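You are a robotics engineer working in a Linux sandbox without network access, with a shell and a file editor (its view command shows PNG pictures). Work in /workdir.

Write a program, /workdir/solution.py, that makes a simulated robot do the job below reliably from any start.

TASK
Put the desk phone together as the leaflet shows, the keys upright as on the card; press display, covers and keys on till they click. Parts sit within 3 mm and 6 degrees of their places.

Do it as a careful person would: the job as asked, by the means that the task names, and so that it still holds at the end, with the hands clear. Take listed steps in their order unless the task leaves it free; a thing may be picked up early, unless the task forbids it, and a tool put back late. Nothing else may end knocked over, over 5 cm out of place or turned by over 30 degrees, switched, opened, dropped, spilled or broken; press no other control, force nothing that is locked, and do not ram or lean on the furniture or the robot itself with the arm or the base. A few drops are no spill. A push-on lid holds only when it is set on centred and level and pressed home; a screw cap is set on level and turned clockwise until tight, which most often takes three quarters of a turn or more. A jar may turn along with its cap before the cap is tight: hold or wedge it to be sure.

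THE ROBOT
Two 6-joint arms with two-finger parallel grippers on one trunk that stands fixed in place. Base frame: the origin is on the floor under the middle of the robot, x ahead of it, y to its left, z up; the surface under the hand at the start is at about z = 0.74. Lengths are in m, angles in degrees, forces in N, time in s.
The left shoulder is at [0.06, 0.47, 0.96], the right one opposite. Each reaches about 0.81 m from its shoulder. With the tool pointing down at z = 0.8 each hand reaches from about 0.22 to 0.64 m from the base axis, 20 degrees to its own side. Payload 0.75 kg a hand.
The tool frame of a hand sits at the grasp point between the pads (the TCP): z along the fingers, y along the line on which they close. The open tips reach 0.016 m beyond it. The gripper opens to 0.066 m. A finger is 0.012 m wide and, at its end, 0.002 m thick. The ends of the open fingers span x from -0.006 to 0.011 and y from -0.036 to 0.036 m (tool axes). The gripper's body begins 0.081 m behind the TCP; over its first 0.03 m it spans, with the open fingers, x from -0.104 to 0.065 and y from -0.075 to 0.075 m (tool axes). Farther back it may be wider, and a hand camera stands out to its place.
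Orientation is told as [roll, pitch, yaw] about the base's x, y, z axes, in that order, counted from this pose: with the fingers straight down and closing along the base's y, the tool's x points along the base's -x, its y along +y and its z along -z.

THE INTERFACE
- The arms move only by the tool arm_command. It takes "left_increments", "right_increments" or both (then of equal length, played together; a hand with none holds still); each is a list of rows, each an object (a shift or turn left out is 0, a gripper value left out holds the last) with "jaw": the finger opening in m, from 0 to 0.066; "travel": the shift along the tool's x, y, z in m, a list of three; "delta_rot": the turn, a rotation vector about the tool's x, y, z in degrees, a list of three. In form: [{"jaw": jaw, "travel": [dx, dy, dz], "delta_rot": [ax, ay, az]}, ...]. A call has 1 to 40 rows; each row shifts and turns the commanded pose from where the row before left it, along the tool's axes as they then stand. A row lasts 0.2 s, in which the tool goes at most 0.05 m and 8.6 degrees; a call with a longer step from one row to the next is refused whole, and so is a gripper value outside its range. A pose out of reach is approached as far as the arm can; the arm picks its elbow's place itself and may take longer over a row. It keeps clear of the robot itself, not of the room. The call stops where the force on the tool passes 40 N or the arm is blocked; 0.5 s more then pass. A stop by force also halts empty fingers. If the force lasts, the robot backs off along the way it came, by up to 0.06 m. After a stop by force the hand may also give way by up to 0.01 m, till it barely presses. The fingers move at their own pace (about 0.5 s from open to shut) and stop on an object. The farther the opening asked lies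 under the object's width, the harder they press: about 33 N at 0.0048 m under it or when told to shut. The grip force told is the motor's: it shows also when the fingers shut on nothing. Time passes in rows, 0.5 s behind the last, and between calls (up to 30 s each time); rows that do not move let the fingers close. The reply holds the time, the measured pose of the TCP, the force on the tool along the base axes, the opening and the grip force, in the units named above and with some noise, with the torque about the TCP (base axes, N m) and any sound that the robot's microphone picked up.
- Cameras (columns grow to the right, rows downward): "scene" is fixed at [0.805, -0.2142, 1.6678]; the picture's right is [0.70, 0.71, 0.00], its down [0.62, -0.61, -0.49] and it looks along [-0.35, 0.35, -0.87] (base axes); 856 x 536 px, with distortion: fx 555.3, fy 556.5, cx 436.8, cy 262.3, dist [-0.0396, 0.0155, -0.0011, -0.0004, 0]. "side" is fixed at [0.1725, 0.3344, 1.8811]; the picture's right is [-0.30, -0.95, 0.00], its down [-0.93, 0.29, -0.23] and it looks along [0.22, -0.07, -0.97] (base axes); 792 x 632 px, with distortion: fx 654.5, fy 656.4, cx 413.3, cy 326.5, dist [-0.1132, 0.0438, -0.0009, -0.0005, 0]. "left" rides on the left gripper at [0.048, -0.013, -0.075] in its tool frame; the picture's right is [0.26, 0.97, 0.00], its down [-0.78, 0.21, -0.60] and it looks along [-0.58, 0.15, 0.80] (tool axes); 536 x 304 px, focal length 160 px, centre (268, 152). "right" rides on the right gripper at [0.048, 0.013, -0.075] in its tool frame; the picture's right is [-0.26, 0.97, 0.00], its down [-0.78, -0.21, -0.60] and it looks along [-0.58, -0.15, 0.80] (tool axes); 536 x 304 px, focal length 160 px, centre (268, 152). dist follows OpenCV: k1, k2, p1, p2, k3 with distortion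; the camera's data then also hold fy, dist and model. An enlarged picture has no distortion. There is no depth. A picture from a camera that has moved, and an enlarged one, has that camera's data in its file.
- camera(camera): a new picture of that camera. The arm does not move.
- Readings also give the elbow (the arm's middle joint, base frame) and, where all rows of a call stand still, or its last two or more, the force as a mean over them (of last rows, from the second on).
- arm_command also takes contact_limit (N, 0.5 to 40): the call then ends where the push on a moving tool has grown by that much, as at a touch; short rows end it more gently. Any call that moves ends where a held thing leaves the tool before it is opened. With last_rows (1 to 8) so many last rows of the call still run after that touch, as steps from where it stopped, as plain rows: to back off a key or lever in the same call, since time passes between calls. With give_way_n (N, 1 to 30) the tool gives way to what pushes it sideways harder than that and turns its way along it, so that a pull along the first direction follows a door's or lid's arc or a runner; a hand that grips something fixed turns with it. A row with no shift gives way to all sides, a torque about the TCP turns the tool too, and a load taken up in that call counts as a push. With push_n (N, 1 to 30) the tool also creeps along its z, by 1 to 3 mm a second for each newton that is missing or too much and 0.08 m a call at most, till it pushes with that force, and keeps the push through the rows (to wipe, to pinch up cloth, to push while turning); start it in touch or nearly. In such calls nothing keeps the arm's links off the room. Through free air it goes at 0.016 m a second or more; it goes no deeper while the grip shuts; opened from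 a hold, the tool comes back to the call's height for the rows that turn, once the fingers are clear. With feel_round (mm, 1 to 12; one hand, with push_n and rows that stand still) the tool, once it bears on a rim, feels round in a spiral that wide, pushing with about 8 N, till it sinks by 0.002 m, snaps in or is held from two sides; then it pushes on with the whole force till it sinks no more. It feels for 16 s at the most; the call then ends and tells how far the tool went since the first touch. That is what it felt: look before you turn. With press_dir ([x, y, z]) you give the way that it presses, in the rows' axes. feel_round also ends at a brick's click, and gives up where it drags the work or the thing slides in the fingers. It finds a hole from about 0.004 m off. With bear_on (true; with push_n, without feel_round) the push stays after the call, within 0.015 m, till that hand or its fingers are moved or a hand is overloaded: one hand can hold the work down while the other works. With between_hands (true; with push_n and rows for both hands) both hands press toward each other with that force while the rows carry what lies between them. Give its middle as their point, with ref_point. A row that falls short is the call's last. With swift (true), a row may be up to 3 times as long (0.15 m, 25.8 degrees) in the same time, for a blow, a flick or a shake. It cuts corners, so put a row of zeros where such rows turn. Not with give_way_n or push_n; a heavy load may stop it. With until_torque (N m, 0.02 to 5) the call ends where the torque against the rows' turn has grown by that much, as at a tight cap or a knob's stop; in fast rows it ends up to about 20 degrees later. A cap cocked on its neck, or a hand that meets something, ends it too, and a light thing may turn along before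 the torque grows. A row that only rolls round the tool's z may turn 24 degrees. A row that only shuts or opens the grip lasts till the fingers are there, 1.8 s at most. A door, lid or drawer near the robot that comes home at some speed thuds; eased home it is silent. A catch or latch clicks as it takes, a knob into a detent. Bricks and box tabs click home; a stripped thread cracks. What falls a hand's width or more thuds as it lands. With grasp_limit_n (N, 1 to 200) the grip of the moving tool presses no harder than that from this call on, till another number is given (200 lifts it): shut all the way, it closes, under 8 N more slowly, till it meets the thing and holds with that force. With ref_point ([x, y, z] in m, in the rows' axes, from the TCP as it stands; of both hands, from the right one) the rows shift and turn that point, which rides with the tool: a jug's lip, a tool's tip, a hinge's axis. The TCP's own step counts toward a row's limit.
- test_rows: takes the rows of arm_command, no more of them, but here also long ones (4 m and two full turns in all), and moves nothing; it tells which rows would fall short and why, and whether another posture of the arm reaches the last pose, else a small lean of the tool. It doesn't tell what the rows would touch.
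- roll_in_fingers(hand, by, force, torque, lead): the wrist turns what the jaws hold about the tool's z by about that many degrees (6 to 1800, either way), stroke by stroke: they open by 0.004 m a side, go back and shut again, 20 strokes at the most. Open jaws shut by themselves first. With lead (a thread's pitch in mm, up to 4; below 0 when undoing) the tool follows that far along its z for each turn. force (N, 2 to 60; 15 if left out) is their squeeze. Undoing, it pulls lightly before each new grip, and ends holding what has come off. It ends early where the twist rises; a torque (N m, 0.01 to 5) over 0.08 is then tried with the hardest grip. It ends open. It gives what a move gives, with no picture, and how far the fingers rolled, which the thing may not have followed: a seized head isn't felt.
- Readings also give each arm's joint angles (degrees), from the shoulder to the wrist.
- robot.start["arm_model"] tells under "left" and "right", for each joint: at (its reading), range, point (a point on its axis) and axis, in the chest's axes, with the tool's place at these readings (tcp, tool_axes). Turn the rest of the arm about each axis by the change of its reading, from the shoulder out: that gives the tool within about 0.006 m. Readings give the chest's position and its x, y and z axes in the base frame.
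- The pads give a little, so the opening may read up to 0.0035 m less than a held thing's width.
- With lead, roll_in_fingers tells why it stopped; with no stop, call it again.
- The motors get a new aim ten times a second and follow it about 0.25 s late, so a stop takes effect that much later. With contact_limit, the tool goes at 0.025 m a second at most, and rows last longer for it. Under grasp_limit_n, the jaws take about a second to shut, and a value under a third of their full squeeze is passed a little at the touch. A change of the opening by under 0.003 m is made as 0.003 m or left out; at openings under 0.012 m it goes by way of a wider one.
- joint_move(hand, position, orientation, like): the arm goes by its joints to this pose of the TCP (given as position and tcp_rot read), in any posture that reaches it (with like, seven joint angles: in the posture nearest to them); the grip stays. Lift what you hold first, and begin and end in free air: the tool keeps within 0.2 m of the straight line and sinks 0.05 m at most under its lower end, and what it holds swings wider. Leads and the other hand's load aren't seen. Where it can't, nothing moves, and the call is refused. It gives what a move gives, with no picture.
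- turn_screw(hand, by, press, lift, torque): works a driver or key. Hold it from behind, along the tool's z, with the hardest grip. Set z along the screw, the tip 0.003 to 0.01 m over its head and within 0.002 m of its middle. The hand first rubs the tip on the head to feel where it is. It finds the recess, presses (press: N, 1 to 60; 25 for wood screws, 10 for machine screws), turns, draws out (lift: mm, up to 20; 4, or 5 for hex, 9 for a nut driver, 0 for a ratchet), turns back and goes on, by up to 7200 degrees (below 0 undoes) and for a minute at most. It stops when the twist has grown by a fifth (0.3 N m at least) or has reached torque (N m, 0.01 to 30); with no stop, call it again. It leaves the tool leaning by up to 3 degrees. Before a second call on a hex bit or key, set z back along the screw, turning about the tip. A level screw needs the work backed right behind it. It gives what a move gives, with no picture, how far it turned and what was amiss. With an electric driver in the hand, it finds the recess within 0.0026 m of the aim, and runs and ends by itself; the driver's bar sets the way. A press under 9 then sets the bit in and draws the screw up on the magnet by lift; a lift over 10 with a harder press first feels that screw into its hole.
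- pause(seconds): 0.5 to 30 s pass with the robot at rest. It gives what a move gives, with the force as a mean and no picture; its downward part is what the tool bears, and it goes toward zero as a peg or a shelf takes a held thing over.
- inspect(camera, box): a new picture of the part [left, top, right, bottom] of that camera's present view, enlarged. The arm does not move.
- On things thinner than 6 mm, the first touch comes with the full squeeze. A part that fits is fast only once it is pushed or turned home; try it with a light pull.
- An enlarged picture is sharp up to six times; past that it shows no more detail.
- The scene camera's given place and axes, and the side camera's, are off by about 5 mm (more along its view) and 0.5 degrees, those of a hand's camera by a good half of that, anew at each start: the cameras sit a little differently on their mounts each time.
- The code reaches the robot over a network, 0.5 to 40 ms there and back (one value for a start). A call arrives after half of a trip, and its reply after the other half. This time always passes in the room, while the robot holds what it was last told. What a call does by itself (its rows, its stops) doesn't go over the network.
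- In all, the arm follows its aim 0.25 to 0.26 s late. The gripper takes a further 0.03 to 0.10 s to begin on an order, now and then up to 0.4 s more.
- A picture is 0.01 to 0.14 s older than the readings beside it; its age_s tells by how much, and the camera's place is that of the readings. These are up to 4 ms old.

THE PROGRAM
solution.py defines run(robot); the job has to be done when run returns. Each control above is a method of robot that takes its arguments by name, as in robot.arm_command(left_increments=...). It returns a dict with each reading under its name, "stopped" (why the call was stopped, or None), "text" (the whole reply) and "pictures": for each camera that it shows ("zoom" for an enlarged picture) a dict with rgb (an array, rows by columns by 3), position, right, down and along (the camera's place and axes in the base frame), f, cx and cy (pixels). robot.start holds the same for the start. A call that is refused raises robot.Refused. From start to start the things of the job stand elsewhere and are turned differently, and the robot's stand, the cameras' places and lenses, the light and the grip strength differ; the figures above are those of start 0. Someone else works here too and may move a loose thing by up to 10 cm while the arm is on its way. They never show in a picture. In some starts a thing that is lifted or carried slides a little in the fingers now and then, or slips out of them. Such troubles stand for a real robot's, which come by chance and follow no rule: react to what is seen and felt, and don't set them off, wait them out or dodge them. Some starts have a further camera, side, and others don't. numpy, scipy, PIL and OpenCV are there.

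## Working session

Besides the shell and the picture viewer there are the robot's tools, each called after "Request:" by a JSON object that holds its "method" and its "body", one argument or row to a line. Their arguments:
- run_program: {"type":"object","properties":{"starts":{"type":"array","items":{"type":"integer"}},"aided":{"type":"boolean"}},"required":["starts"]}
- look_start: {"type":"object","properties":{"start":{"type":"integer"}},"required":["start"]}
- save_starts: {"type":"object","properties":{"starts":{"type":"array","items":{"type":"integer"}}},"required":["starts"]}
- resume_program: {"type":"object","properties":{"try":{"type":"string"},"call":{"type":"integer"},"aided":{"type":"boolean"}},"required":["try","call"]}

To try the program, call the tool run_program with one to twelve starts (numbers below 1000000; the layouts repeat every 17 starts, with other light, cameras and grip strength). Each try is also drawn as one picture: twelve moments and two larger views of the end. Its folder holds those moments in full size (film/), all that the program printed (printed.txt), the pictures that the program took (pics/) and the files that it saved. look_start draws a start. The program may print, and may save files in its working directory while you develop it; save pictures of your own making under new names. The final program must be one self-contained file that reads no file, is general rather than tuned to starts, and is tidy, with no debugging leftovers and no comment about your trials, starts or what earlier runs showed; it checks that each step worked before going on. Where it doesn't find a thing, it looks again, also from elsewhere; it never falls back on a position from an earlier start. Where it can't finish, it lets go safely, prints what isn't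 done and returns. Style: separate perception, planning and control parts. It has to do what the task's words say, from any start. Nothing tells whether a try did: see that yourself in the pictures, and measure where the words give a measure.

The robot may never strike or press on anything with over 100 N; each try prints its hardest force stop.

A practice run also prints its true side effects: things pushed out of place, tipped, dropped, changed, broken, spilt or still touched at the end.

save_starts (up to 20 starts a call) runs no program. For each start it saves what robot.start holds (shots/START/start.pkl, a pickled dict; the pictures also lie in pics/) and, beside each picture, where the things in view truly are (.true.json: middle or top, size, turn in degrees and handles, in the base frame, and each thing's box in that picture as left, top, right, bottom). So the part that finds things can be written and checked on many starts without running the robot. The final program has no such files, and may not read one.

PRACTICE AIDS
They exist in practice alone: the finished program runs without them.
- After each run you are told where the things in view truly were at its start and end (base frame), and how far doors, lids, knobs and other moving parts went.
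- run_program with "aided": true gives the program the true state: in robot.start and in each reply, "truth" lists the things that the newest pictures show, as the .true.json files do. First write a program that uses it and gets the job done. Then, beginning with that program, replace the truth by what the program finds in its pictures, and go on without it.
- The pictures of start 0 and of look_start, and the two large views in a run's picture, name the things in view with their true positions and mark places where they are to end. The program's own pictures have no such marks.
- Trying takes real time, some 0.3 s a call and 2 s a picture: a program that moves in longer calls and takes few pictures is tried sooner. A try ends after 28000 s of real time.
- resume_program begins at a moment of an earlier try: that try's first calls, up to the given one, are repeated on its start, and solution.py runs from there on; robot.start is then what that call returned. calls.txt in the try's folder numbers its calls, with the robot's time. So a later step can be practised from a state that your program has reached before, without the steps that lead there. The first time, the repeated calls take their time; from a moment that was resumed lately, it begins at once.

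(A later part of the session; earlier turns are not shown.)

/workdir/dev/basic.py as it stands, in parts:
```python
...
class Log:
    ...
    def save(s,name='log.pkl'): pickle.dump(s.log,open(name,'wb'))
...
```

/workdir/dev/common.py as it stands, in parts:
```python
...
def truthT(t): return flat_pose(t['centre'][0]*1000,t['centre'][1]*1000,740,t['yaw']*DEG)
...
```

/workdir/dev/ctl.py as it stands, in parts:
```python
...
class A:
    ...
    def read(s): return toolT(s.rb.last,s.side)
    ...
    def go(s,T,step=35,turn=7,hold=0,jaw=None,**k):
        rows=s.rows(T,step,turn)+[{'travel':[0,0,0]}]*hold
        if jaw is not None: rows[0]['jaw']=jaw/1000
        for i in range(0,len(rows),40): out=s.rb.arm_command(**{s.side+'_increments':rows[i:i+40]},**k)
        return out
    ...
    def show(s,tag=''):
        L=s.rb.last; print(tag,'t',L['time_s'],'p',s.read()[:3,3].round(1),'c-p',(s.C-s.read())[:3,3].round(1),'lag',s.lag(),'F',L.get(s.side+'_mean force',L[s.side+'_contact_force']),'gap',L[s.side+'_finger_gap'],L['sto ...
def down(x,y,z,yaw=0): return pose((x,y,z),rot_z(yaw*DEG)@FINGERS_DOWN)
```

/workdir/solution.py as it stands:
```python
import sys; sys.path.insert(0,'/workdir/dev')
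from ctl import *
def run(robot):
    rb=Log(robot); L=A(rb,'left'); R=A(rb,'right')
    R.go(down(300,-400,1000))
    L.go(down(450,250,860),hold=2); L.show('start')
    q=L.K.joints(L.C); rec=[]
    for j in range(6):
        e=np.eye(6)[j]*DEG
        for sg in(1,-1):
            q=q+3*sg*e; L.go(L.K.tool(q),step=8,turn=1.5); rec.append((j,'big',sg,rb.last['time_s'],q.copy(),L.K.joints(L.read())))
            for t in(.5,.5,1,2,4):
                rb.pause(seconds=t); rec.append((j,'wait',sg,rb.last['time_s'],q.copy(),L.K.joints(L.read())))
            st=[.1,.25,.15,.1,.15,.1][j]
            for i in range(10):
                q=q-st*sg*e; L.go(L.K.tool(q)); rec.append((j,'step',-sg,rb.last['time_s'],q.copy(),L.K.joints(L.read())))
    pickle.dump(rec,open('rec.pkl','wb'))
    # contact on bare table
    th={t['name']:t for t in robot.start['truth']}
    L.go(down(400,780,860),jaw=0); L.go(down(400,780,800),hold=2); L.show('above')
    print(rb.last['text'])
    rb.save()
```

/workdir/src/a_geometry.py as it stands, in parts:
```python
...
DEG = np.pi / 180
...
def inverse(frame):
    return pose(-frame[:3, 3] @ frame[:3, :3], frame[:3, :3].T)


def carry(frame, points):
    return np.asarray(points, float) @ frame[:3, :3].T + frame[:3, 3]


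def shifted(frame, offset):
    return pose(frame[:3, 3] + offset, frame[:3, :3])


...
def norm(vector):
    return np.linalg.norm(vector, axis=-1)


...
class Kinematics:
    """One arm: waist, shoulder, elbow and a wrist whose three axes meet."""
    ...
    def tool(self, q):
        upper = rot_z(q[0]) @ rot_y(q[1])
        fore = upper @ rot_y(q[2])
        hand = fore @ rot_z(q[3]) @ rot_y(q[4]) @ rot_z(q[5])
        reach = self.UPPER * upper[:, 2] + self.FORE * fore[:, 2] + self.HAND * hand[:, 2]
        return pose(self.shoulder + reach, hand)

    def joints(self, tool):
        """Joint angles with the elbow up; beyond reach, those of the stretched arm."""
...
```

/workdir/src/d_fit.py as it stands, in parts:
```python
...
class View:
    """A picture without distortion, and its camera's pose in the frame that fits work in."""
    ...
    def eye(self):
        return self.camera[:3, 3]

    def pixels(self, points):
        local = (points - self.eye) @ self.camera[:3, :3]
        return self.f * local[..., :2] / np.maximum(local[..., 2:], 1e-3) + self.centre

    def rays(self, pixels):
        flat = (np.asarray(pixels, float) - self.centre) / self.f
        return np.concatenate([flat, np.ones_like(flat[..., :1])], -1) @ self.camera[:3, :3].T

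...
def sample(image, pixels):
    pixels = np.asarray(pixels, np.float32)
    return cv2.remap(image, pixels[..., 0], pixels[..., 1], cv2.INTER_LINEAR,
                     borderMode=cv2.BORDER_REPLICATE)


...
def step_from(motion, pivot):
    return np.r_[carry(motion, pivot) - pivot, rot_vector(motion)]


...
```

Request:
{"method": "run_program", "body": {
  "starts": [13,2],
  "aided": true
}}

```text
start 13: the program ran to its end; ended at 239 s after 196 calls; force stops 0; side effects: none; picture: runs/006_start13/film.png
truly, at the start (base frame, m): phone tub middle [0.51, 0.315, 0.752], turned -88.0 degrees; circuit board middle [0.401, 0.529, 0.751], turned -85.0 degrees; phone speaker middle [0.344, 0.343, 0.748], turned 102.0 degrees; hook plunger middle [0.644, 0.43, 0.757], turned -80.0 degrees; spare handset middle [0.545, -0.104, 0.758], turned -36.0 degrees; phone display middle [0.407, -0.019, 0.75], turned -47.0 degrees; cradle cover middle [0.388, 0.717, 0.749], turned -136.0 degrees; keypad cover middle [0.597, 0.566, 0.746], turned -4.0 degrees; eight keycap middle [0.492, 0.174, 0.747], turned -92.0 degrees; star keycap middle [0.376, 0.124, 0.747], turned -164.0 degrees; three keycap middle [0.616, 0.157, 0.747], turned 0.0 degrees; five keycap middle [0.364, 0.262, 0.747], turned -122.0 degrees; pound keycap middle [0.525, 0.026, 0.747], turned 109.0 degrees; one keycap middle [0.571, 0.095, 0.747], turned 114.0 degrees; seven keycap middle [0.308, 0.108, 0.747], turned -59.0 degrees; zero keycap middle [0.67, 0.356, 0.747], turned -148.0 degrees
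truly, at the end (base frame, m): phone tub middle [0.51, 0.315, 0.752], turned -88.0 degrees; circuit board middle [0.401, 0.529, 0.751], turned -85.0 degrees; phone speaker middle [0.344, 0.343, 0.748], turned 102.0 degrees; hook plunger middle [0.644, 0.43, 0.757], turned -80.0 degrees; spare handset middle [0.545, -0.104, 0.758], turned -36.0 degrees; phone display middle [0.407, -0.019, 0.75], turned -47.0 degrees; cradle cover middle [0.388, 0.717, 0.749], turned -136.0 degrees; keypad cover middle [0.597, 0.566, 0.746], turned -4.0 degrees; eight keycap middle [0.492, 0.174, 0.747], turned -92.0 degrees; star keycap middle [0.376, 0.124, 0.747], turned -164.0 degrees; three keycap middle [0.616, 0.157, 0.747], turned 0.0 degrees; five keycap middle [0.364, 0.262, 0.747], turned -122.0 degrees; pound keycap middle [0.525, 0.026, 0.747], turned 109.0 degrees; one keycap middle [0.571, 0.095, 0.747], turned 114.0 degrees; seven keycap middle [0.308, 0.108, 0.747], turned -59.0 degrees; zero keycap middle [0.67, 0.356, 0.747], turned -148.0 degrees
start t 5.1 p [448.2 253.  860.4] c-p [ 1.8 -3.  -0.4] lag [-0.14  0.15 -0.16 -0.22 -0.66 -0.13] F [-4.31, 2.34, 0.46] gap 0.066 
above t 239.2 p [402.6 777.5 800.8] c-p [-2.6  2.5 -0.8] lag [ 0.14 -0.01  0.2   0.88 -0.3  -0.37] F [1.19, 0.56, 1.38] gap 0.0 
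time_s: 239.2
left_position: [0.4026, 0.7775, 0.8008]
left_tcp_rot: [-0.6, -0.4, 0.0]
left_contact_force: [0.0, 1.1, 2.0]
left_mean force: [1.19, 0.56, 1.38]
left_torque: [-0.09, 0.11, -0.01]
left_finger_gap: 0.0
left_finger_force: 26.2
left_joint angles: [-42.2, 34.0, 0.0, 91.6, 0.9, 54.5, -42.8]
left_elbow: [0.2211, 0.6159, 1.1751]
right_position: [0.2981, -0.4005, 1.0011]
right_tcp_rot: [0.9, 0.0, 0.0]
right_contact_force: [0.3, -1.1, 0.2]
right_mean force: [0.18, -0.13, -0.01]
right_torque: [-0.02, -0.05, -0.01]
right_finger_gap: 0.066
right_finger_force: 0.0
right_joint angles: [15.6, -20.0, 0.0, 121.8, 0.8, 78.0, 15.4]
right_elbow: [0.0151, -0.4821, 1.262]
left joints allow a turn about the tool's z of: [130.0, -210.0]
chest position: [-0.0001, -0.0001, 0.9598]
chest axes: [[1.0, 0.0, 0.0], [0.0, 1.0, 0.0], [0.0, 0.0, 1.0]]

start 2: the program ran to its end; ended at 239 s after 196 calls; force stops 0; side effects: none; picture: runs/006_start2/film.png
truly, at the start (base frame, m): phone tub middle [0.501, 0.171, 0.752], turned -89.0 degrees; circuit board middle [0.374, 0.394, 0.751], turned -97.0 degrees; phone speaker middle [0.362, 0.522, 0.748], turned -126.0 degrees; hook plunger middle [0.611, -0.052, 0.757], turned 150.0 degrees; spare handset middle [0.627, -0.194, 0.758], turned -38.0 degrees; phone display middle [0.354, 0.061, 0.75], turned -92.0 degrees; cradle cover middle [0.499, 0.577, 0.749], turned -83.0 degrees; keypad cover middle [0.586, 0.388, 0.746], turned 0.0 degrees; eight keycap middle [0.39, -0.212, 0.747], turned -165.0 degrees; star keycap middle [0.4, 0.034, 0.747], turned -168.0 degrees; three keycap middle [0.31, -0.067, 0.747], turned -54.0 degrees; five keycap middle [0.401, -0.004, 0.747], turned 163.0 degrees; pound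 keycap middle [0.361, -0.05, 0.747], turned 125.0 degrees; one keycap middle [0.535, 0.009, 0.747], turned -95.0 degrees; seven keycap middle [0.569, -0.047, 0.747], turned 47.0 degrees; zero keycap middle [0.385, -0.103, 0.747], turned -88.0 degrees
truly, at the end (base frame, m): phone tub middle [0.501, 0.171, 0.752], turned -89.0 degrees; circuit board middle [0.374, 0.394, 0.751], turned -97.0 degrees; phone speaker middle [0.362, 0.522, 0.748], turned -126.0 degrees; hook plunger middle [0.611, -0.052, 0.757], turned 150.0 degrees; spare handset middle [0.627, -0.194, 0.758], turned -38.0 degrees; phone display middle [0.354, 0.061, 0.75], turned -92.0 degrees; cradle cover middle [0.499, 0.577, 0.749], turned -83.0 degrees; keypad cover middle [0.586, 0.388, 0.746], turned 0.0 degrees; eight keycap middle [0.39, -0.212, 0.747], turned -165.0 degrees; star keycap middle [0.4, 0.034, 0.747], turned -168.0 degrees; three keycap middle [0.31, -0.067, 0.747], turned -54.0 degrees; five keycap middle [0.401, -0.004, 0.747], turned 163.0 degrees; pound keycap middle [0.361, -0.05, 0.747], turned 125.0 degrees; one keycap middle [0.535, 0.009, 0.747], turned -95.0 degrees; seven keycap middle [0.569, -0.047, 0.747], turned 47.0 degrees; zero keycap middle [0.385, -0.103, 0.747], turned -88.0 degrees
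start t 4.3 p [449.1 246.3 865. ] c-p [ 0.9  3.7 -5. ] lag [ 0.33  0.78 -0.24  0.35  0.33  0.26] F [0.92, -0.79, 2.14] gap 0.0659 
above t 238.5 p [402.4 777.6 794.8] c-p [-2.4  2.4  5.2] lag [-0.08 -0.96  0.59  1.43 -0.29 -0.92] F [0.27, 0.6, 1.51] gap 0.0 
time_s: 238.5
left_position: [0.4024, 0.7776, 0.7948]
left_tcp_rot: [-1.3, -0.3, 0.0]
left_contact_force: [-0.1, -0.1, 2.6]
left_mean force: [0.27, 0.6, 1.51]
left_torque: [-0.08, 0.1, 0.0]
left_finger_gap: 0.0
left_finger_force: 25.2
left_joint angles: [-42.4, 35.0, 0.0, 91.3, 1.3, 54.5, -43.2]
left_elbow: [0.223, 0.6189, 1.1719]
right_position: [0.2976, -0.3993, 0.9997]
right_tcp_rot: [0.6, 0.0, -0.1]
right_contact_force: [-0.1, 0.0, 1.0]
right_mean force: [0.32, -0.03, -0.38]
right_torque: [-0.02, 0.01, 0.01]
right_finger_gap: 0.0659
right_finger_force: 0.1
right_joint angles: [16.1, -19.9, 0.0, 122.0, 0.6, 77.8, 16.0]
right_elbow: [0.016, -0.483, 1.262]
left joints allow a turn about the tool's z of: [130.0, -210.0]
chest position: [0.0001, 0.0002, 0.96]
chest axes: [[1.0, 0.0, 0.0], [0.0, 1.0, 0.0], [0.0, 0.0, 1.0]]
```

```bash
cd /workdir; cat > dev/lag2.py <<'E'
from common import *
for s in(13,2):
    rec=pickle.load(open(f'runs/006_start{s}/rec.pkl','rb'))
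    line=''
    for j,k,sg,t,q,m in rec:
        if k=='big': print(line); line=f'{s} j{j} {sg:+d}: '; n=0
        if k=='step' and n==0: line+=' | pos:'; n=1; 
        if k!='step': m0=m
        line+=' %.2f'%((q-m)[j]/DEG if k!='step' else (m-m0)[j]/DEG)
    print(line)
E
python3 dev/lag2.py
```

```text
13 j0 +1:  0.21 0.17 0.18 0.16 0.14 0.10 | pos: 0.01 -0.02 -0.02 -0.12 -0.32 -0.40 -0.54 -0.56 -0.82 -0.93
13 j0 -1:  -0.14 -0.15 -0.14 -0.14 -0.12 -0.08 | pos: -0.01 0.00 0.15 0.28 0.25 0.26 0.32 0.38 0.43 0.59
13 j1 +1:  0.46 0.45 0.43 0.36 0.35 0.30 | pos: 0.03 -0.00 -0.00 0.03 0.03 -0.03 -0.03 0.00 -0.03 -0.48
13 j1 -1:  -1.70 -1.70 -1.67 -1.62 -1.53 -1.40 | pos: -0.02 -0.03 -0.03 -0.03 -0.05 -0.06 -0.01 0.06 0.31 0.44
13 j2 +1:  0.54 0.48 0.45 0.38 0.28 0.31 | pos: 0.03 -0.03 -0.12 -0.17 -0.25 -0.23 -0.43 -0.79 -0.98 -1.01
13 j2 -1:  -0.10 -0.16 -0.11 -0.04 -0.04 -0.02 | pos: -0.02 -0.02 0.05 0.35 0.34 0.68 0.72 0.77 1.01 1.07
13 j3 +1:  -0.08 -0.12 -0.12 -0.12 -0.07 -0.17 | pos: -0.06 -0.06 -0.06 -0.06 -0.47 -0.47 -0.47 -0.47 -0.97 -0.97
13 j3 -1:  -0.59 -0.53 -0.53 -0.53 -0.53 -0.53 | pos: 0.00 -0.00 -0.00 0.25 0.26 0.26 0.25 0.25 0.35 0.51
13 j4 +1:  0.09 0.10 0.07 0.05 0.02 -0.18 | pos: 0.00 -0.14 -0.19 -0.18 -0.72 -0.71 -0.68 -0.72 -0.72 -0.71
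13 j4 -1:  -0.38 -0.38 -0.38 -0.38 -0.38 -0.37 | pos: -0.12 0.21 0.21 0.13 0.39 0.36 0.45 0.70 0.63 0.76
13 j5 +1:  0.15 0.15 0.11 0.10 0.15 0.19 | pos: 0.01 0.01 0.00 -0.42 -0.43 -0.43 -0.43 -0.44 -0.68 -0.68
13 j5 -1:  -0.12 -0.12 -0.18 -0.17 -0.17 -0.18 | pos: -0.01 -0.01 -0.01 -0.01 -0.00 -0.00 0.12 0.12 0.19 0.19

2 j0 +1:  0.02 -0.01 -0.01 -0.03 -0.03 -0.06 | pos: 0.00 -0.09 -0.20 -0.18 -0.28 -0.41 -0.55 -0.56 -0.70 -0.81
2 j0 -1:  -0.31 -0.33 -0.31 -0.28 -0.24 -0.22 | pos: 0.00 -0.04 -0.04 -0.04 0.14 0.28 0.43 0.59 0.65 0.66
2 j1 +1:  0.88 0.88 0.83 0.81 0.74 0.72 | pos: 0.00 0.05 0.00 0.01 0.02 -0.04 -0.04 -0.03 -0.09 -0.10
2 j1 -1:  -1.73 -1.44 -1.42 -1.38 -1.36 -1.20 | pos: -0.01 -0.04 -0.06 -0.06 -0.07 -0.03 0.01 0.04 0.44 0.68
2 j2 +1:  0.52 0.53 0.46 0.42 0.44 0.30 | pos: 0.03 0.03 -0.05 -0.04 -0.11 -0.60 -0.78 -0.67 -0.86 -0.96
2 j2 -1:  -0.04 -0.01 0.01 0.06 0.10 0.07 | pos: 0.04 -0.00 0.18 0.17 0.20 0.49 0.65 0.87 1.25 1.32
2 j3 +1:  0.63 0.53 0.59 0.59 0.59 0.54 | pos: 0.00 0.00 -0.31 -0.41 -0.41 -0.41 -0.41 -0.72 -0.72 -0.72
2 j3 -1:  0.27 0.37 0.37 0.37 0.37 0.37 | pos: 0.00 0.00 -0.00 -0.00 -0.00 0.46 0.46 0.46 0.46 0.56
2 j4 +1:  0.28 0.03 -0.00 -0.00 -0.03 -0.03 | pos: 0.00 0.01 -0.21 -0.24 -0.26 -0.53 -0.60 -1.09 -1.09 -1.40
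2 j4 -1:  -0.41 -0.42 -0.31 -0.32 -0.33 -0.33 | pos: -0.02 -0.02 -0.05 -0.05 0.60 0.60 0.60 0.58 0.55 1.04
2 j5 +1:  0.07 0.08 0.08 -0.00 -0.02 -0.01 | pos: 0.00 0.00 0.00 0.01 -0.47 -0.48 -0.47 -0.47 -0.47 -0.75
2 j5 -1:  -0.51 -0.51 -0.51 -0.52 -0.53 -0.55 | pos: 0.01 0.01 -0.09 -0.08 -0.08 -0.08 0.47 0.47 0.47 0.47
```

```bash
cd /workdir; cat > dev/lag3.py <<'E'
from common import *
K=Kinematics((60,470,960))
def jac(q):
    T=K.tool(q); return np.stack([step_from(K.tool(q+1e-5*e)@inverse(T),T[:3,3])/1e-5 for e in np.eye(6)],1)
for s in(13,2):
    rec=pickle.load(open(f'runs/006_start{s}/rec.pkl','rb')); log={l[2]['time_s']:l[2] for l in pickle.load(open(f'runs/006_start{s}/log.pkl','rb'))}
    X=[];Y=[]
    for j,k,sg,t,q,m in rec:
        r=log[t]; F=np.r_[np.array(r.get('left_mean force',r['left_contact_force']))/1000,r['left_torque']]
        X.append(q-m); Y.append(jac(m).T@F)
    X,Y=np.array(X),np.array(Y)
    for j in range(6):
        a,b=np.polyfit(X[:,j],Y[:,j],1); print(s,j,'K',round(a,1),'zero at',round(-b/a/DEG,2),'res',np.std(Y[:,j]-a*X[:,j]-b).round(3),'range',Y[:,j].min().round(2),Y[:,j].max().round(2))
E
python3 dev/lag3.py; tail -3 runs/006_start13/calls.txt; ls -la --time-style=full-iso runs/006_start13 | head; ls -la --time-style=full-iso solution.py
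```

```text
13 0 K -17.6 zero at 0.05 res 0.188 range -0.63 0.62
13 1 K -19.7 zero at -0.28 res 0.34 range -0.94 1.16
13 2 K -94.1 zero at 0.17 res 0.674 range -1.27 2.16
13 3 K -6.0 zero at -0.19 res 0.077 range -0.26 0.28
13 4 K -49.0 zero at 0.02 res 0.376 range -0.82 1.11
13 5 K -1.9 zero at 0.3 res 0.022 range -0.06 0.07
2 0 K 2.8 zero at -0.32 res 0.182 range -0.54 0.65
2 1 K -16.0 zero at -0.15 res 0.4 range -1.35 0.95
2 2 K -109.7 zero at 0.25 res 0.76 range -1.73 2.12
2 3 K -2.2 zero at 0.78 res 0.077 range -0.22 0.25
2 4 K -19.4 zero at 0.31 res 0.439 range -1.01 1.06
2 5 K -0.9 zero at -0.24 res 0.023 range -0.07 0.09
194 234.2 s arm_command
195 237.9 s arm_command
196 239.2 s arm_command
total 2236
drwxr-xr-x  4 agent agent    4096 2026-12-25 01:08:06.963800742 +0000 .
drwxr-xr-x 14 agent agent    4096 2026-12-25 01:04:44.315800742 +0000 ..
-rw-r--r--  1 agent agent    4150 1970-01-01 00:00:00.000000000 +0000 calls.txt
drwxr-xr-x  2 agent agent    4096 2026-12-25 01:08:06.859800742 +0000 film
-rw-r--r--  1 agent agent 1380424 1970-01-01 00:00:00.000000000 +0000 film.png
-rw-r--r--  1 agent agent  832562 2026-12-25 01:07:51.551800742 +0000 log.pkl
drwxr-xr-x  2 agent agent    4096 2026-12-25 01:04:44.649190775 +0000 pics
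-rw-r--r--  1 agent agent    1101 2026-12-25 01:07:51.543800742 +0000 printed.txt
-rw-r--r--  1 agent agent   33832 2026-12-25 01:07:46.721805715 +0000 rec.pkl
-rw-r--r-- 1 agent agent 1037 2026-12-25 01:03:38.359800742 +0000 solution.py
```

```bash
cd /workdir; cat > solution.py <<'E'
import sys; sys.path.insert(0,'/workdir/dev')
from ctl import *
def run(robot):
    rb=Log(robot); L=A(rb,'left'); R=A(rb,'right'); K=L.K
    R.go(down(300,-400,1000))
    def jm(T):
        rb.joint_move(hand='left',position=(T[:3,3]/1000).tolist(),orientation=Rotation.from_matrix(T[:3,:3]@FINGERS_DOWN).as_euler('xyz',degrees=True).tolist()); L.C=T.copy()
    def path(qs,hold=0,**k):
        rows=[]
        for q in qs: rows+=L.rows(K.tool(q),45,8)
        return rb.arm_command(left_increments=rows+[{'travel':[0,0,0]}]*hold,**k)
    rng=np.random.default_rng(1)
    for P in(down(330,400,850,10),down(450,250,850,-60),down(560,230,850,30)):
        jm(shifted(P,(0,0,40))); L.show('jm')
        q=K.joints(P)
        for sg in(1,-1):
            path([q-sg*3*DEG*f for f in(.5,1,1,.66,.33,0)]); L.show('dir %d'%sg)
        for name,h,prof in(('A',[1,0,1.5,1.2,0,1.2],0),):
            E=[];t=rb.last['time_s']
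            for i in range(7):
                T=shifted(P,rng.normal(0,1.5,3)); q=K.joints(T); top=K.joints(shifted(T,(0,0,16))); far=K.joints(shifted(T,(0,0,26)))-np.array(h)*DEG
                path([(q+far)/2,far,top,(top+q)/2,q]); E.append((L.read()-T)[:3,3])
            print('hop',name,np.mean(E,0),np.std(E,0),(rb.last['time_s']-t)/7)
            E=[]
            for i in range(7):
                T=shifted(P,rng.normal(0,1.5,3)); q=K.joints(T); top=K.joints(shifted(T,(0,0,16))); far=K.joints(shifted(T,(0,0,26)))-np.array(h)*DEG
                path([(q+far)/2,far,(far+top)/2,top]+[top+(q-top)*f for f in(.3,.55,.75,.9,1)]); E.append((L.read()-T)[:3,3])
            print('hop slow',np.mean(E,0),np.std(E,0))
    th=robot.start['truth']
    c=[(x,y) for x in range(330,560,10) for y in range(200,650,10) if np.hypot(x-60,y-470)>380]
    def clear(p): return min(norm(np.maximum(np.abs(carry(inverse(truthT(t)),(*p,740))[:2])-np.array(t['size'][:2])*500,0)) for t in th)
    x,y=max(c,key=clear); print(x,y,clear((x,y)))
    jm(down(x,y,850)); L.go(down(x,y,790),jaw=0); 
    for z in(770,760,755,750,745,740,735,730,725,740,755,770,790):
        L.go(down(x,y,z),hold=2); L.show('z%d'%z)
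    L.go(down(x,y,775),hold=2); L.show('pre')
    L.go(down(x,y,730),step=3,contact_limit=4); L.show('climit'); L.C=L.read(); L.go(shifted(L.C,(0,0,40)),hold=2); L.show('up')
    jm(down(x,y,830)); L.go(down(x,y,765),hold=2); L.show('pre')
    L.go(L.C,hold=14,push_n=20); L.show('push'); print(rb.last['text'][-300:]); L.C=L.read(); L.go(shifted(L.C,(0,0,40)),hold=2); L.show('up')
    rb.save()
E
```

```text
(no output)
```

Request:
{"method": "run_program", "body": {
  "starts": [13,2],
  "aided": true
}}

```text
start 13: the program ran to its end; ended at 128 s after 74 calls; force stops 3, the hardest at 46 N; side effects: none; picture: runs/007_start13/film.png
truly, at the start (base frame, m): phone tub middle [0.51, 0.315, 0.752], turned -88.0 degrees; circuit board middle [0.401, 0.529, 0.751], turned -85.0 degrees; phone speaker middle [0.344, 0.343, 0.748], turned 102.0 degrees; hook plunger middle [0.644, 0.43, 0.757], turned -80.0 degrees; spare handset middle [0.545, -0.104, 0.758], turned -36.0 degrees; phone display middle [0.407, -0.019, 0.75], turned -47.0 degrees; cradle cover middle [0.388, 0.717, 0.749], turned -136.0 degrees; keypad cover middle [0.597, 0.566, 0.746], turned -4.0 degrees; eight keycap middle [0.492, 0.174, 0.747], turned -92.0 degrees; star keycap middle [0.376, 0.124, 0.747], turned -164.0 degrees; three keycap middle [0.616, 0.157, 0.747], turned 0.0 degrees; five keycap middle [0.364, 0.262, 0.747], turned -122.0 degrees; pound keycap middle [0.525, 0.026, 0.747], turned 109.0 degrees; one keycap middle [0.571, 0.095, 0.747], turned 114.0 degrees; seven keycap middle [0.308, 0.108, 0.747], turned -59.0 degrees; zero keycap middle [0.67, 0.356, 0.747], turned -148.0 degrees
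truly, at the end (base frame, m): phone tub middle [0.51, 0.315, 0.752], turned -88.0 degrees; circuit board middle [0.401, 0.529, 0.751], turned -85.0 degrees; phone speaker middle [0.344, 0.343, 0.748], turned 102.0 degrees; hook plunger middle [0.644, 0.43, 0.757], turned -80.0 degrees; spare handset middle [0.545, -0.104, 0.758], turned -36.0 degrees; phone display middle [0.407, -0.019, 0.75], turned -47.0 degrees; cradle cover middle [0.388, 0.717, 0.749], turned -136.0 degrees; keypad cover middle [0.597, 0.566, 0.746], turned -4.0 degrees; eight keycap middle [0.492, 0.174, 0.747], turned -92.0 degrees; star keycap middle [0.376, 0.124, 0.747], turned -164.0 degrees; three keycap middle [0.616, 0.157, 0.747], turned 0.0 degrees; five keycap middle [0.364, 0.262, 0.747], turned -122.0 degrees; pound keycap middle [0.525, 0.026, 0.747], turned 109.0 degrees; one keycap middle [0.571, 0.095, 0.747], turned 114.0 degrees; seven keycap middle [0.308, 0.108, 0.747], turned -59.0 degrees; zero keycap middle [0.67, 0.356, 0.747], turned -148.0 degrees
ured one
z740 t 109.4 p [330.  199.4 756.2] c-p [  0.    0.6 -16.2] lag [ 0.03  2.58 -0.32  0.12 -1.91 -0.17] F [-1.37, 0.72, 4.61] gap 0.0001 
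z735 t 110.5 p [330.  199.1 756.2] c-p [  0.    0.9 -21.2] lag [ 0.02  3.37 -0.4   0.23 -2.54 -0.27] F [-5.48, 4.55, 18.59] gap 0.0008 
z730 t 111.7 p [330.2 198.8 756.1] c-p [ -0.2   1.2 -26.1] lag [-0.01  4.13 -0.47  0.35 -3.17 -0.39] F [-9.94, 8.67, 30.51] gap 0.0015 
z725 t 112.7 p [329.9 198.2 756. ] c-p [  0.1   1.8 -31. ] lag [ 0.05  4.92 -0.58  0.47 -3.77 -0.42] F [-14.79, 12.86, 35.54] gap 0.0023 stopped in row 3 (left hand): the force on the tool passed its limit at 46 N (the readings are from after the stop); the commanded pose is now the measured one
z740 t 113.8 p [327.7 200.6 763.1] c-p [  2.3  -0.6 -23.1] lag [-0.    3.62 -0.33  0.56 -3.65 -0.54] F [1.32, -1.56, -3.15] gap 0.002 
z755 t 114.9 p [327.5 200.8 777.7] c-p [  2.5  -0.8 -22.7] lag [-0.    3.5  -0.18  0.54 -3.67 -0.51] F [1.95, -2.15, -2.92] gap 0.002 
z770 t 116.0 p [326.  202.  790.8] c-p [  4.   -2.  -20.8] lag [-0.01  3.21 -0.17  0.61 -3.75 -0.56] F [0.28, -0.48, -3.53] gap 0.002 
z790 t 117.2 p [324.9 203.1 810.6] c-p [  5.1  -3.1 -20.6] lag [-0.01  3.19 -0.16  0.58 -3.88 -0.61] F [-0.58, 0.14, -3.4] gap 0.002 
pre t 118.3 p [329.6 198.4 810.5] c-p [  0.4   1.6 -35.5] lag [-0.01  5.28  0.1   0.61 -4.4  -0.64] F [-1.35, 1.26, 1.58] gap 0.002 
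climit t 121.8 p [332.6 195.8 766.8] c-p [ -2.6   4.2 -36.8] lag [-0.02  5.62 -0.25  0.58 -4.03 -0.58] F [1.3, -0.5, 1.9] gap 0.002 
up t 123.2 p [326.3 201.7 790.6] c-p [ 6.3 -5.9 16.2] lag [ 0.01 -2.08 -0.63  0.1   0.52 -0.07] F [-0.07, -0.27, -3.27] gap 0.002 
pre t 125.3 p [330.  200.3 764.7] c-p [ 0.  -0.3  0.3] lag [ 0.01 -0.11  0.13 -0.11 -0.23 -0.11] F [1.13, -0.69, 1.82] gap 0.002 
push t 126.9 p [329.6 200.9 756.3] c-p [ 0.4 -0.9  8.7] lag [-0.05 -1.31  0.01 -0.    1.02 -0.25] F [-2.41, 3.4, 13.75] gap 0.002 stopped in row 6 (left hand): the force on the tool passed its limit at 43 N (the readings are from after the stop); the commanded pose is now the measured one
tion: [-0.0002, -0.0001, 0.9598]
chest axes: [[1.0, 0.0, 0.0001], [0.0, 1.0, 0.0], [-0.0001, 0.0, 1.0]]
stops so far: 3, the hardest at 46 N
stopped in row 6 (left hand): the force on the tool passed its limit at 43 N (the readings are from after the stop); the commanded pose is now the measured one
up t 128.3 p [326.1 204.4 786.4] c-p [ 3.5 -3.5  9.9] lag [ 0.   -1.26 -0.44 -0.01  0.57 -0.  ] F [0.27, -0.62, -3.05] gap 0.002

start 2: the program ran to its end; ended at 130 s after 74 calls; force stops 1, the hardest at 45 N; side effects: none; picture: runs/007_start2/film.png
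truly, at the start (base frame, m): phone tub middle [0.501, 0.171, 0.752], turned -89.0 degrees; circuit board middle [0.374, 0.394, 0.751], turned -97.0 degrees; phone speaker middle [0.362, 0.522, 0.748], turned -126.0 degrees; hook plunger middle [0.611, -0.052, 0.757], turned 150.0 degrees; spare handset middle [0.627, -0.194, 0.758], turned -38.0 degrees; phone display middle [0.354, 0.061, 0.75], turned -92.0 degrees; cradle cover middle [0.499, 0.577, 0.749], turned -83.0 degrees; keypad cover middle [0.586, 0.388, 0.746], turned 0.0 degrees; eight keycap middle [0.39, -0.212, 0.747], turned -165.0 degrees; star keycap middle [0.4, 0.034, 0.747], turned -168.0 degrees; three keycap middle [0.31, -0.067, 0.747], turned -54.0 degrees; five keycap middle [0.401, -0.004, 0.747], turned 163.0 degrees; pound keycap middle [0.361, -0.05, 0.747], turned 125.0 degrees; one keycap middle [0.535, 0.009, 0.747], turned -95.0 degrees; seven keycap middle [0.569, -0.047, 0.747], turned 47.0 degrees; zero keycap middle [0.385, -0.103, 0.747], turned -88.0 degrees
truly, at the end (base frame, m): phone tub middle [0.501, 0.171, 0.752], turned -89.0 degrees; circuit board middle [0.374, 0.394, 0.751], turned -97.0 degrees; phone speaker middle [0.362, 0.522, 0.748], turned -126.0 degrees; hook plunger middle [0.611, -0.052, 0.757], turned 150.0 degrees; spare handset middle [0.627, -0.194, 0.758], turned -38.0 degrees; phone display middle [0.354, 0.061, 0.75], turned -92.0 degrees; cradle cover middle [0.499, 0.577, 0.749], turned -83.0 degrees; keypad cover middle [0.586, 0.388, 0.746], turned 0.0 degrees; eight keycap middle [0.39, -0.212, 0.747], turned -165.0 degrees; star keycap middle [0.4, 0.034, 0.747], turned -168.0 degrees; three keycap middle [0.31, -0.067, 0.747],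 turned -54.0 degrees; five keycap middle [0.401, -0.004, 0.747], turned 163.0 degrees; pound keycap middle [0.361, -0.05, 0.747], turned 125.0 degrees; one keycap middle [0.535, 0.009, 0.747], turned -95.0 degrees; seven keycap middle [0.569, -0.047, 0.747], turned 47.0 degrees; zero keycap middle [0.385, -0.103, 0.747], turned -88.0 degrees
5 -0.07] F [-6.16, 10.02, 30.33] gap 0.0 
z740 t 108.9 p [329.9 199.7 754.1] c-p [  0.1   0.3 -14.1] lag [-0.03  2.1   0.04  0.23 -2.27 -0.12] F [-10.21, 11.91, 36.62] gap 0.0 stopped in row 3 (left hand): the force on the tool passed its limit at 45 N (the readings are from after the stop); the commanded pose is now the measured one
z735 t 110.0 p [330.7 199.6 753.9] c-p [ -0.7   0.4 -18.9] lag [-0.14  2.86 -0.06  0.35 -2.73 -0.32] F [-0.87, 0.57, 1.88] gap 0.0 
z730 t 111.2 p [331.  199.4 753.7] c-p [ -1.    0.6 -23.7] lag [-0.12  3.61 -0.12  0.23 -3.34 -0.2 ] F [-5.93, 5.0, 18.84] gap 0.0006 
z725 t 112.3 p [331.2 199.4 753.6] c-p [ -1.2   0.6 -28.6] lag [-0.17  4.4  -0.25  0.35 -3.94 -0.35] F [-10.2, 10.13, 29.49] gap 0.0006 
z740 t 113.4 p [330.7 199.5 753.8] c-p [ -0.7   0.5 -13.8] lag [-0.1   2.08 -0.03  0.23 -1.91 -0.28] F [-1.15, 1.06, 7.34] gap 0.0002 
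z755 t 114.6 p [326.9 203.3 759. ] c-p [ 3.1 -3.3 -4. ] lag [-0.1   0.55  0.09  0.22 -2.05 -0.27] F [1.63, -0.86, -3.22] gap 0.0 
z770 t 115.7 p [325.7 204.  773.3] c-p [ 4.3 -4.  -3.3] lag [-0.08  0.43  0.09  0.31 -2.3  -0.42] F [-0.1, -0.28, -3.18] gap 0.0 
z790 t 116.8 p [325.6 203.9 793.1] c-p [ 4.4 -3.9 -3.1] lag [-0.02  0.35  0.19  0.19 -2.38 -0.27] F [-0.24, 0.5, -3.27] gap 0.0 
pre t 118.0 p [330.8 199.3 792.9] c-p [ -0.8   0.7 -17.9] lag [-0.08  2.47  0.41  0.21 -2.74 -0.33] F [-0.38, 1.03, 1.56] gap 0.0 
climit t 121.7 p [332.1 198.7 753.8] c-p [ -2.1   1.3 -23.8] lag [-0.12  3.5   0.13  0.12 -3.42 -0.21] F [0.8, -1.4, 4.9] gap 0.0002 stopped in row 15 (left hand): the force on the tool changed by as much as was asked; the commanded pose now lies on the row's line, as far along as the tool got
up t 123.0 p [327.2 203.4 783.3] c-p [ 4.9 -4.7 10.5] lag [-0.09 -1.33 -0.46  0.3   0.17 -0.32] F [1.33, -1.43, -2.8] gap 0.0 
pre t 125.2 p [328.3 202.2 761.5] c-p [ 1.7 -2.2  3.5] lag [-0.02 -0.28 -0.5  -0.11  0.57 -0.03] F [1.07, -0.72, 1.66] gap 0.0 
push t 128.7 p [328.3 202.5 753.7] c-p [ 1.7 -2.5 11.3] lag [-0.01 -1.41 -0.6  -0.23  1.87  0.08] F [-4.2, 5.69, 20.8] gap 0.0 
ngles: [16.2, -19.7, 0.0, 121.9, 0.6, 77.9, 16.1]
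right_elbow: [0.0162, -0.4828, 1.2618]
left joints allow a turn about the tool's z of: [220.0, -130.0]
chest position: [-0.0002, 0.0002, 0.96]
chest axes: [[1.0, 0.0, 0.0004], [0.0, 1.0, 0.0], [-0.0004, 0.0, 1.0]]
stops so far: 1, the hardest at 45 N
up t 130.1 p [321.4 206.3 770.8] c-p [ 6.9 -3.8 22.9] lag [ 0.3  -3.26 -0.42  0.11  1.63  0.2 ] F [0.42, -0.3, -3.3] gap 0.0
```

```bash
cd /workdir; head -25 runs/007_start13/printed.txt | cut -c1-150; head -25 runs/007_start2/printed.txt| cut -c1-150; sed -i 's/^/ /' /dev/null; python3 - <<'E'
import pickle
L=pickle.load(open('/workdir/runs/007_start2/log.pkl','rb'))
print([ (l[0],list(l[3])) for l in L[:4]])
E
```

```text
jm t 3.9 p [329.3 399.6 886.5] c-p [0.7 0.4 3.5] lag [ 0.02 -0.97  0.28  0.16 -0.35 -0.68] F [3.2, -0.1, 0.6] gap 0.066 
dir 1 t 5.7 p [332.2 398.5 850.7] c-p [-2.2  1.5 -0.7] lag [0.1  0.1  0.05 0.16 0.56 0.19] F [0.8, -0.6, 1.6] gap 0.066 
dir -1 t 7.4 p [320.8 403.1 839.5] c-p [ 9.2 -3.1 10.5] lag [-0.07 -1.64 -0.74 -0.14 -0.3  -0.09] F [-0.4, -0.4, -2.2] gap 0.066 
hop A [-0.19 -0.55  1.23] [0.42 0.21 0.4 ] 1.5285714285714287
hop slow [-0.06 -0.57  0.71] [0.3  0.18 0.18]
jm t 36.0 p [446.5 253.3 884.5] c-p [ 3.5 -3.3  5.5] lag [-0.1  -0.22 -0.8  -0.12  0.04  0.35] F [-5.3, 3.0, -1.0] gap 0.066 
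dir 1 t 37.8 p [450.8 247.8 849.2] c-p [-0.8  2.2  0.8] lag [ 0.27 -0.18  0.14 -0.19  0.37  0.66] F [0.7, -0.3, 2.3] gap 0.066 
dir -1 t 39.5 p [440.1 257.2 827.3] c-p [ 9.9 -7.2 22.7] lag [-0.19 -2.31 -1.13  0.02 -0.06 -0.15] F [-0.4, 0.7, -2.4] gap 0.066 
hop A [-1.55 -0.41 -2.68] [0.45 0.45 0.77] 1.528571428571429
hop slow [-1.03 -0.47 -1.49] [0.45 0.33 0.41]
jm t 68.4 p [556.8 230.6 882.3] c-p [ 3.2 -0.6  7.7] lag [ 0.07 -0.39 -0.76  0.04  0.15 -0.43] F [-8.7, 4.1, -1.1] gap 0.066 
dir 1 t 70.2 p [560.3 228.5 846.7] c-p [-0.3  1.5  3.3] lag [ 0.01 -0.32 -0.04  0.34  0.49  0.03] F [1.0, 0.2, 1.0] gap 0.066 
dir -1 t 72.0 p [550.7 236.4 819.6] c-p [ 9.3 -6.4 30.4] lag [-0.17 -2.6  -1.11 -0.05 -0.04 -0.51] F [2.8, -1.1, -2.6] gap 0.066 
hop A [ -4.11   0.48 -13.64] [0.49 0.33 1.6 ] 1.5428571428571425
hop slow [-2.9   0.07 -8.64] [0.87 0.36 3.61]
330 200 61.09623694562737
z770 t 103.7 p [329.5 200.6 769.1] c-p [ 0.5 -0.6  0.9] lag [ 0.03 -0.07 -0.13 -0.11  0.13  0.11] F [1.24, -1.0, 2.11] gap 0.0 
z760 t 104.8 p [329.2 200.5 759.1] c-p [ 0.8 -0.5  0.9] lag [ 0.03 -0.08 -0.1   0.    0.05  0.03] F [1.1, -0.43, 2.36] gap 0.0 
z755 t 105.9 p [329.3 200.7 756.1] c-p [ 0.7 -0.7 -1.1] lag [ 0.    0.22 -0.12 -0.   -0.24 -0.  ] F [-1.32, 1.9, 11.22] gap 0.0 
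z750 t 107.0 p [329.4 200.7 756. ] c-p [ 0.6 -0.7 -6. ] lag [ 0.03  0.99 -0.19 -0.12 -0.87  0.12] F [-5.07, 6.17, 22.98] gap 0.0 
z745 t 108.3 p [329.6 199.7 756.3] c-p [  0.4   0.3 -11.3] lag [ 0.04  1.82 -0.27  0.12 -1.34 -0.16] F [-8.45, 10.74, 34.68] gap 0.0 stopped in row 3 
z740 t 109.4 p [330.  199.4 756.2] c-p [  0.    0.6 -16.2] lag [ 0.03  2.58 -0.32  0.12 -1.91 -0.17] F [-1.37, 0.72, 4.61] gap 0.0001 
z735 t 110.5 p [330.  199.1 756.2] c-p [  0.    0.9 -21.2] lag [ 0.02  3.37 -0.4   0.23 -2.54 -0.27] F [-5.48, 4.55, 18.59] gap 0.0008 
z730 t 111.7 p [330.2 198.8 756.1] c-p [ -0.2   1.2 -26.1] lag [-0.01  4.13 -0.47  0.35 -3.17 -0.39] F [-9.94, 8.67, 30.51] gap 0.0015 
z725 t 112.7 p [329.9 198.2 756. ] c-p [  0.1   1.8 -31. ] lag [ 0.05  4.92 -0.58  0.47 -3.77 -0.42] F [-14.79, 12.86, 35.54] gap 0.0023 stopped in ro
jm t 3.8 p [328.2 399.2 883.1] c-p [1.8 0.8 6.9] lag [ 0.26 -1.75  0.37 -0.01 -0.5   0.36] F [5.4, -0.7, -0.3] gap 0.0659 
dir 1 t 5.6 p [329.8 399.2 851.2] c-p [ 0.2  0.8 -1.2] lag [ 0.09  0.45 -0.27  0.15  0.3   0.09] F [0.3, -1.0, 1.3] gap 0.0659 
dir -1 t 7.3 p [322.2 404.8 839.8] c-p [ 7.8 -4.8 10.2] lag [-0.6  -1.82 -0.43  0.06 -0.58 -0.77] F [0.7, -0.1, -3.1] gap 0.0659 
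hop A [ 0.03 -0.59  1.27] [0.29 0.56 0.6 ] 1.5285714285714285
hop slow [ 0.05 -0.4   0.55] [0.68 0.31 0.45]
jm t 36.0 p [447.  252.9 884.5] c-p [ 3.  -2.9  5.5] lag [-0.17 -0.25 -0.74  0.09  0.14  0.3 ] F [-4.8, 2.5, 0.0] gap 0.0659 
dir 1 t 37.7 p [449.7 248.7 849.8] c-p [0.3 1.3 0.2] lag [ 0.14 -0.03  0.01  0.06  0.11  0.31] F [0.2, 0.6, 1.5] gap 0.0659 
dir -1 t 39.4 p [442.7 258.  828.6] c-p [ 7.3 -8.  21.4] lag [-0.36 -2.41 -0.64 -0.21 -0.34 -0.41] F [-1.1, -0.1, -1.4] gap 0.0659 
hop A [-1.98  0.44 -1.95] [0.78 0.57 0.92] 1.528571428571429
hop slow [-0.6   0.22 -2.1 ] [0.8  0.48 1.29]
jm t 68.3 p [556.8 230.9 881.8] c-p [ 3.2 -0.9  8.2] lag [ 0.03 -0.16 -1.29  0.07  0.67 -0.38] F [-8.4, 3.5, -0.5] gap 0.0659 
dir 1 t 70.0 p [559.5 229.2 845.6] c-p [0.5 0.8 4.4] lag [-0.01 -0.32 -0.25  0.31  0.49  0.01] F [0.1, 0.4, 1.6] gap 0.0659 
dir -1 t 71.8 p [548.3 236.2 816.4] c-p [11.7 -6.2 33.6] lag [ 0.02 -2.55 -1.86 -0.2   0.42 -0.09] F [-0.5, -0.6, -1.8] gap 0.0659 
hop A [ -2.69   0.6  -12.  ] [1.67 0.58 4.15] 1.5428571428571425
hop slow [-3.11  0.44 -9.79] [0.9  0.64 3.51]
330 200 80.46783608506172
z770 t 103.4 p [329.5 201.  768.8] c-p [ 0.5 -1.   1.2] lag [-0.09 -0.32  0.28  0.11 -0.59 -0.17] F [0.21, -0.17, 1.61] gap 0.0 
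z760 t 104.5 p [329.5 200.9 759.3] c-p [ 0.5 -0.9  0.7] lag [-0.08 -0.19  0.18  0.11 -0.48 -0.17] F [1.03, -0.74, 1.91] gap 0.0 
z755 t 105.6 p [329.4 200.9 754.1] c-p [ 0.6 -0.9  0.9] lag [-0.07 -0.22  0.17  0.11 -0.45 -0.16] F [0.98, -0.24, 1.89] gap 0.0 
z750 t 106.8 p [329.5 200.9 753.7] c-p [ 0.5 -0.9 -3.7] lag [-0.04  0.51  0.1  -0.   -1.03 -0.04] F [-1.83, 5.24, 14.52] gap 0.0 
z745 t 107.9 p [329.7 201.  753.6] c-p [ 0.3 -1.  -8.6] lag [-0.07  1.31 -0.04 -0.   -1.55 -0.07] F [-6.16, 10.02, 30.33] gap 0.0 
z740 t 108.9 p [329.9 199.7 754.1] c-p [  0.1   0.3 -14.1] lag [-0.03  2.1   0.04  0.23 -2.27 -0.12] F [-10.21, 11.91, 36.62] gap 0.0 stopped in row 3
z735 t 110.0 p [330.7 199.6 753.9] c-p [ -0.7   0.4 -18.9] lag [-0.14  2.86 -0.06  0.35 -2.73 -0.32] F [-0.87, 0.57, 1.88] gap 0.0 
z730 t 111.2 p [331.  199.4 753.7] c-p [ -1.    0.6 -23.7] lag [-0.12  3.61 -0.12  0.23 -3.34 -0.2 ] F [-5.93, 5.0, 18.84] gap 0.0006 
z725 t 112.3 p [331.2 199.4 753.6] c-p [ -1.2   0.6 -28.6] lag [-0.17  4.4  -0.25  0.35 -3.94 -0.35] F [-10.2, 10.13, 29.49] gap 0.0006 
[('arm_command', []), ('joint_move', []), ('arm_command', []), ('arm_command', [])]sed: couldn't edit /dev/null: not a regular file
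```

```bash
cd /workdir; cat > dev/pp.py <<'E'
from common import *
for s in(13,2,8,4):
    S=pickle.load(open(f'runs/005_start{s}/shots.pkl','rb')); R=[]
    for a,b in zip(S,S[1:]):
        if (a[0]=='finger' and b[0]=='fingerz') or (a[1]=='left' and b[1]=='leftz'):
            w,z=View(a[3]),View(b[3]); g=np.stack(np.meshgrid(np.arange(536),np.arange(304)),-1)
            up=sample(cv2.cvtColor(w.rgb,7).astype(np.float32),w.pixels(z.eye+100*z.rays(g))); zz=cv2.GaussianBlur(cv2.cvtColor(z.rgb,7).astype(np.float32),(0,0),z.f/w.f*.45)
            try: _,Mx=cv2.findTransformECC(zz,up,np.eye(2,3,dtype=np.float32),cv2.MOTION_TRANSLATION)
            except Exception: continue
            R.append(np.r_[z.f/w.f,Mx[:,2]/(z.f/w.f)])
    R=np.array(R); print(s,len(R),np.median(R,0),R.std(0), S[0][3]['f'])
E
python3 dev/pp.py
```

```text
13 18 [3.35 0.02 0.06] [0.89 0.1  0.06] 159.9
2 16 [3.35 0.   0.08] [0.96 0.07 0.05] 159.9
8 16 [ 3.35 -0.02  0.03] [0.94 0.05 0.07] 159.9
4 20 [3.35 0.01 0.05] [0.93 0.09 0.09] 159.9
```

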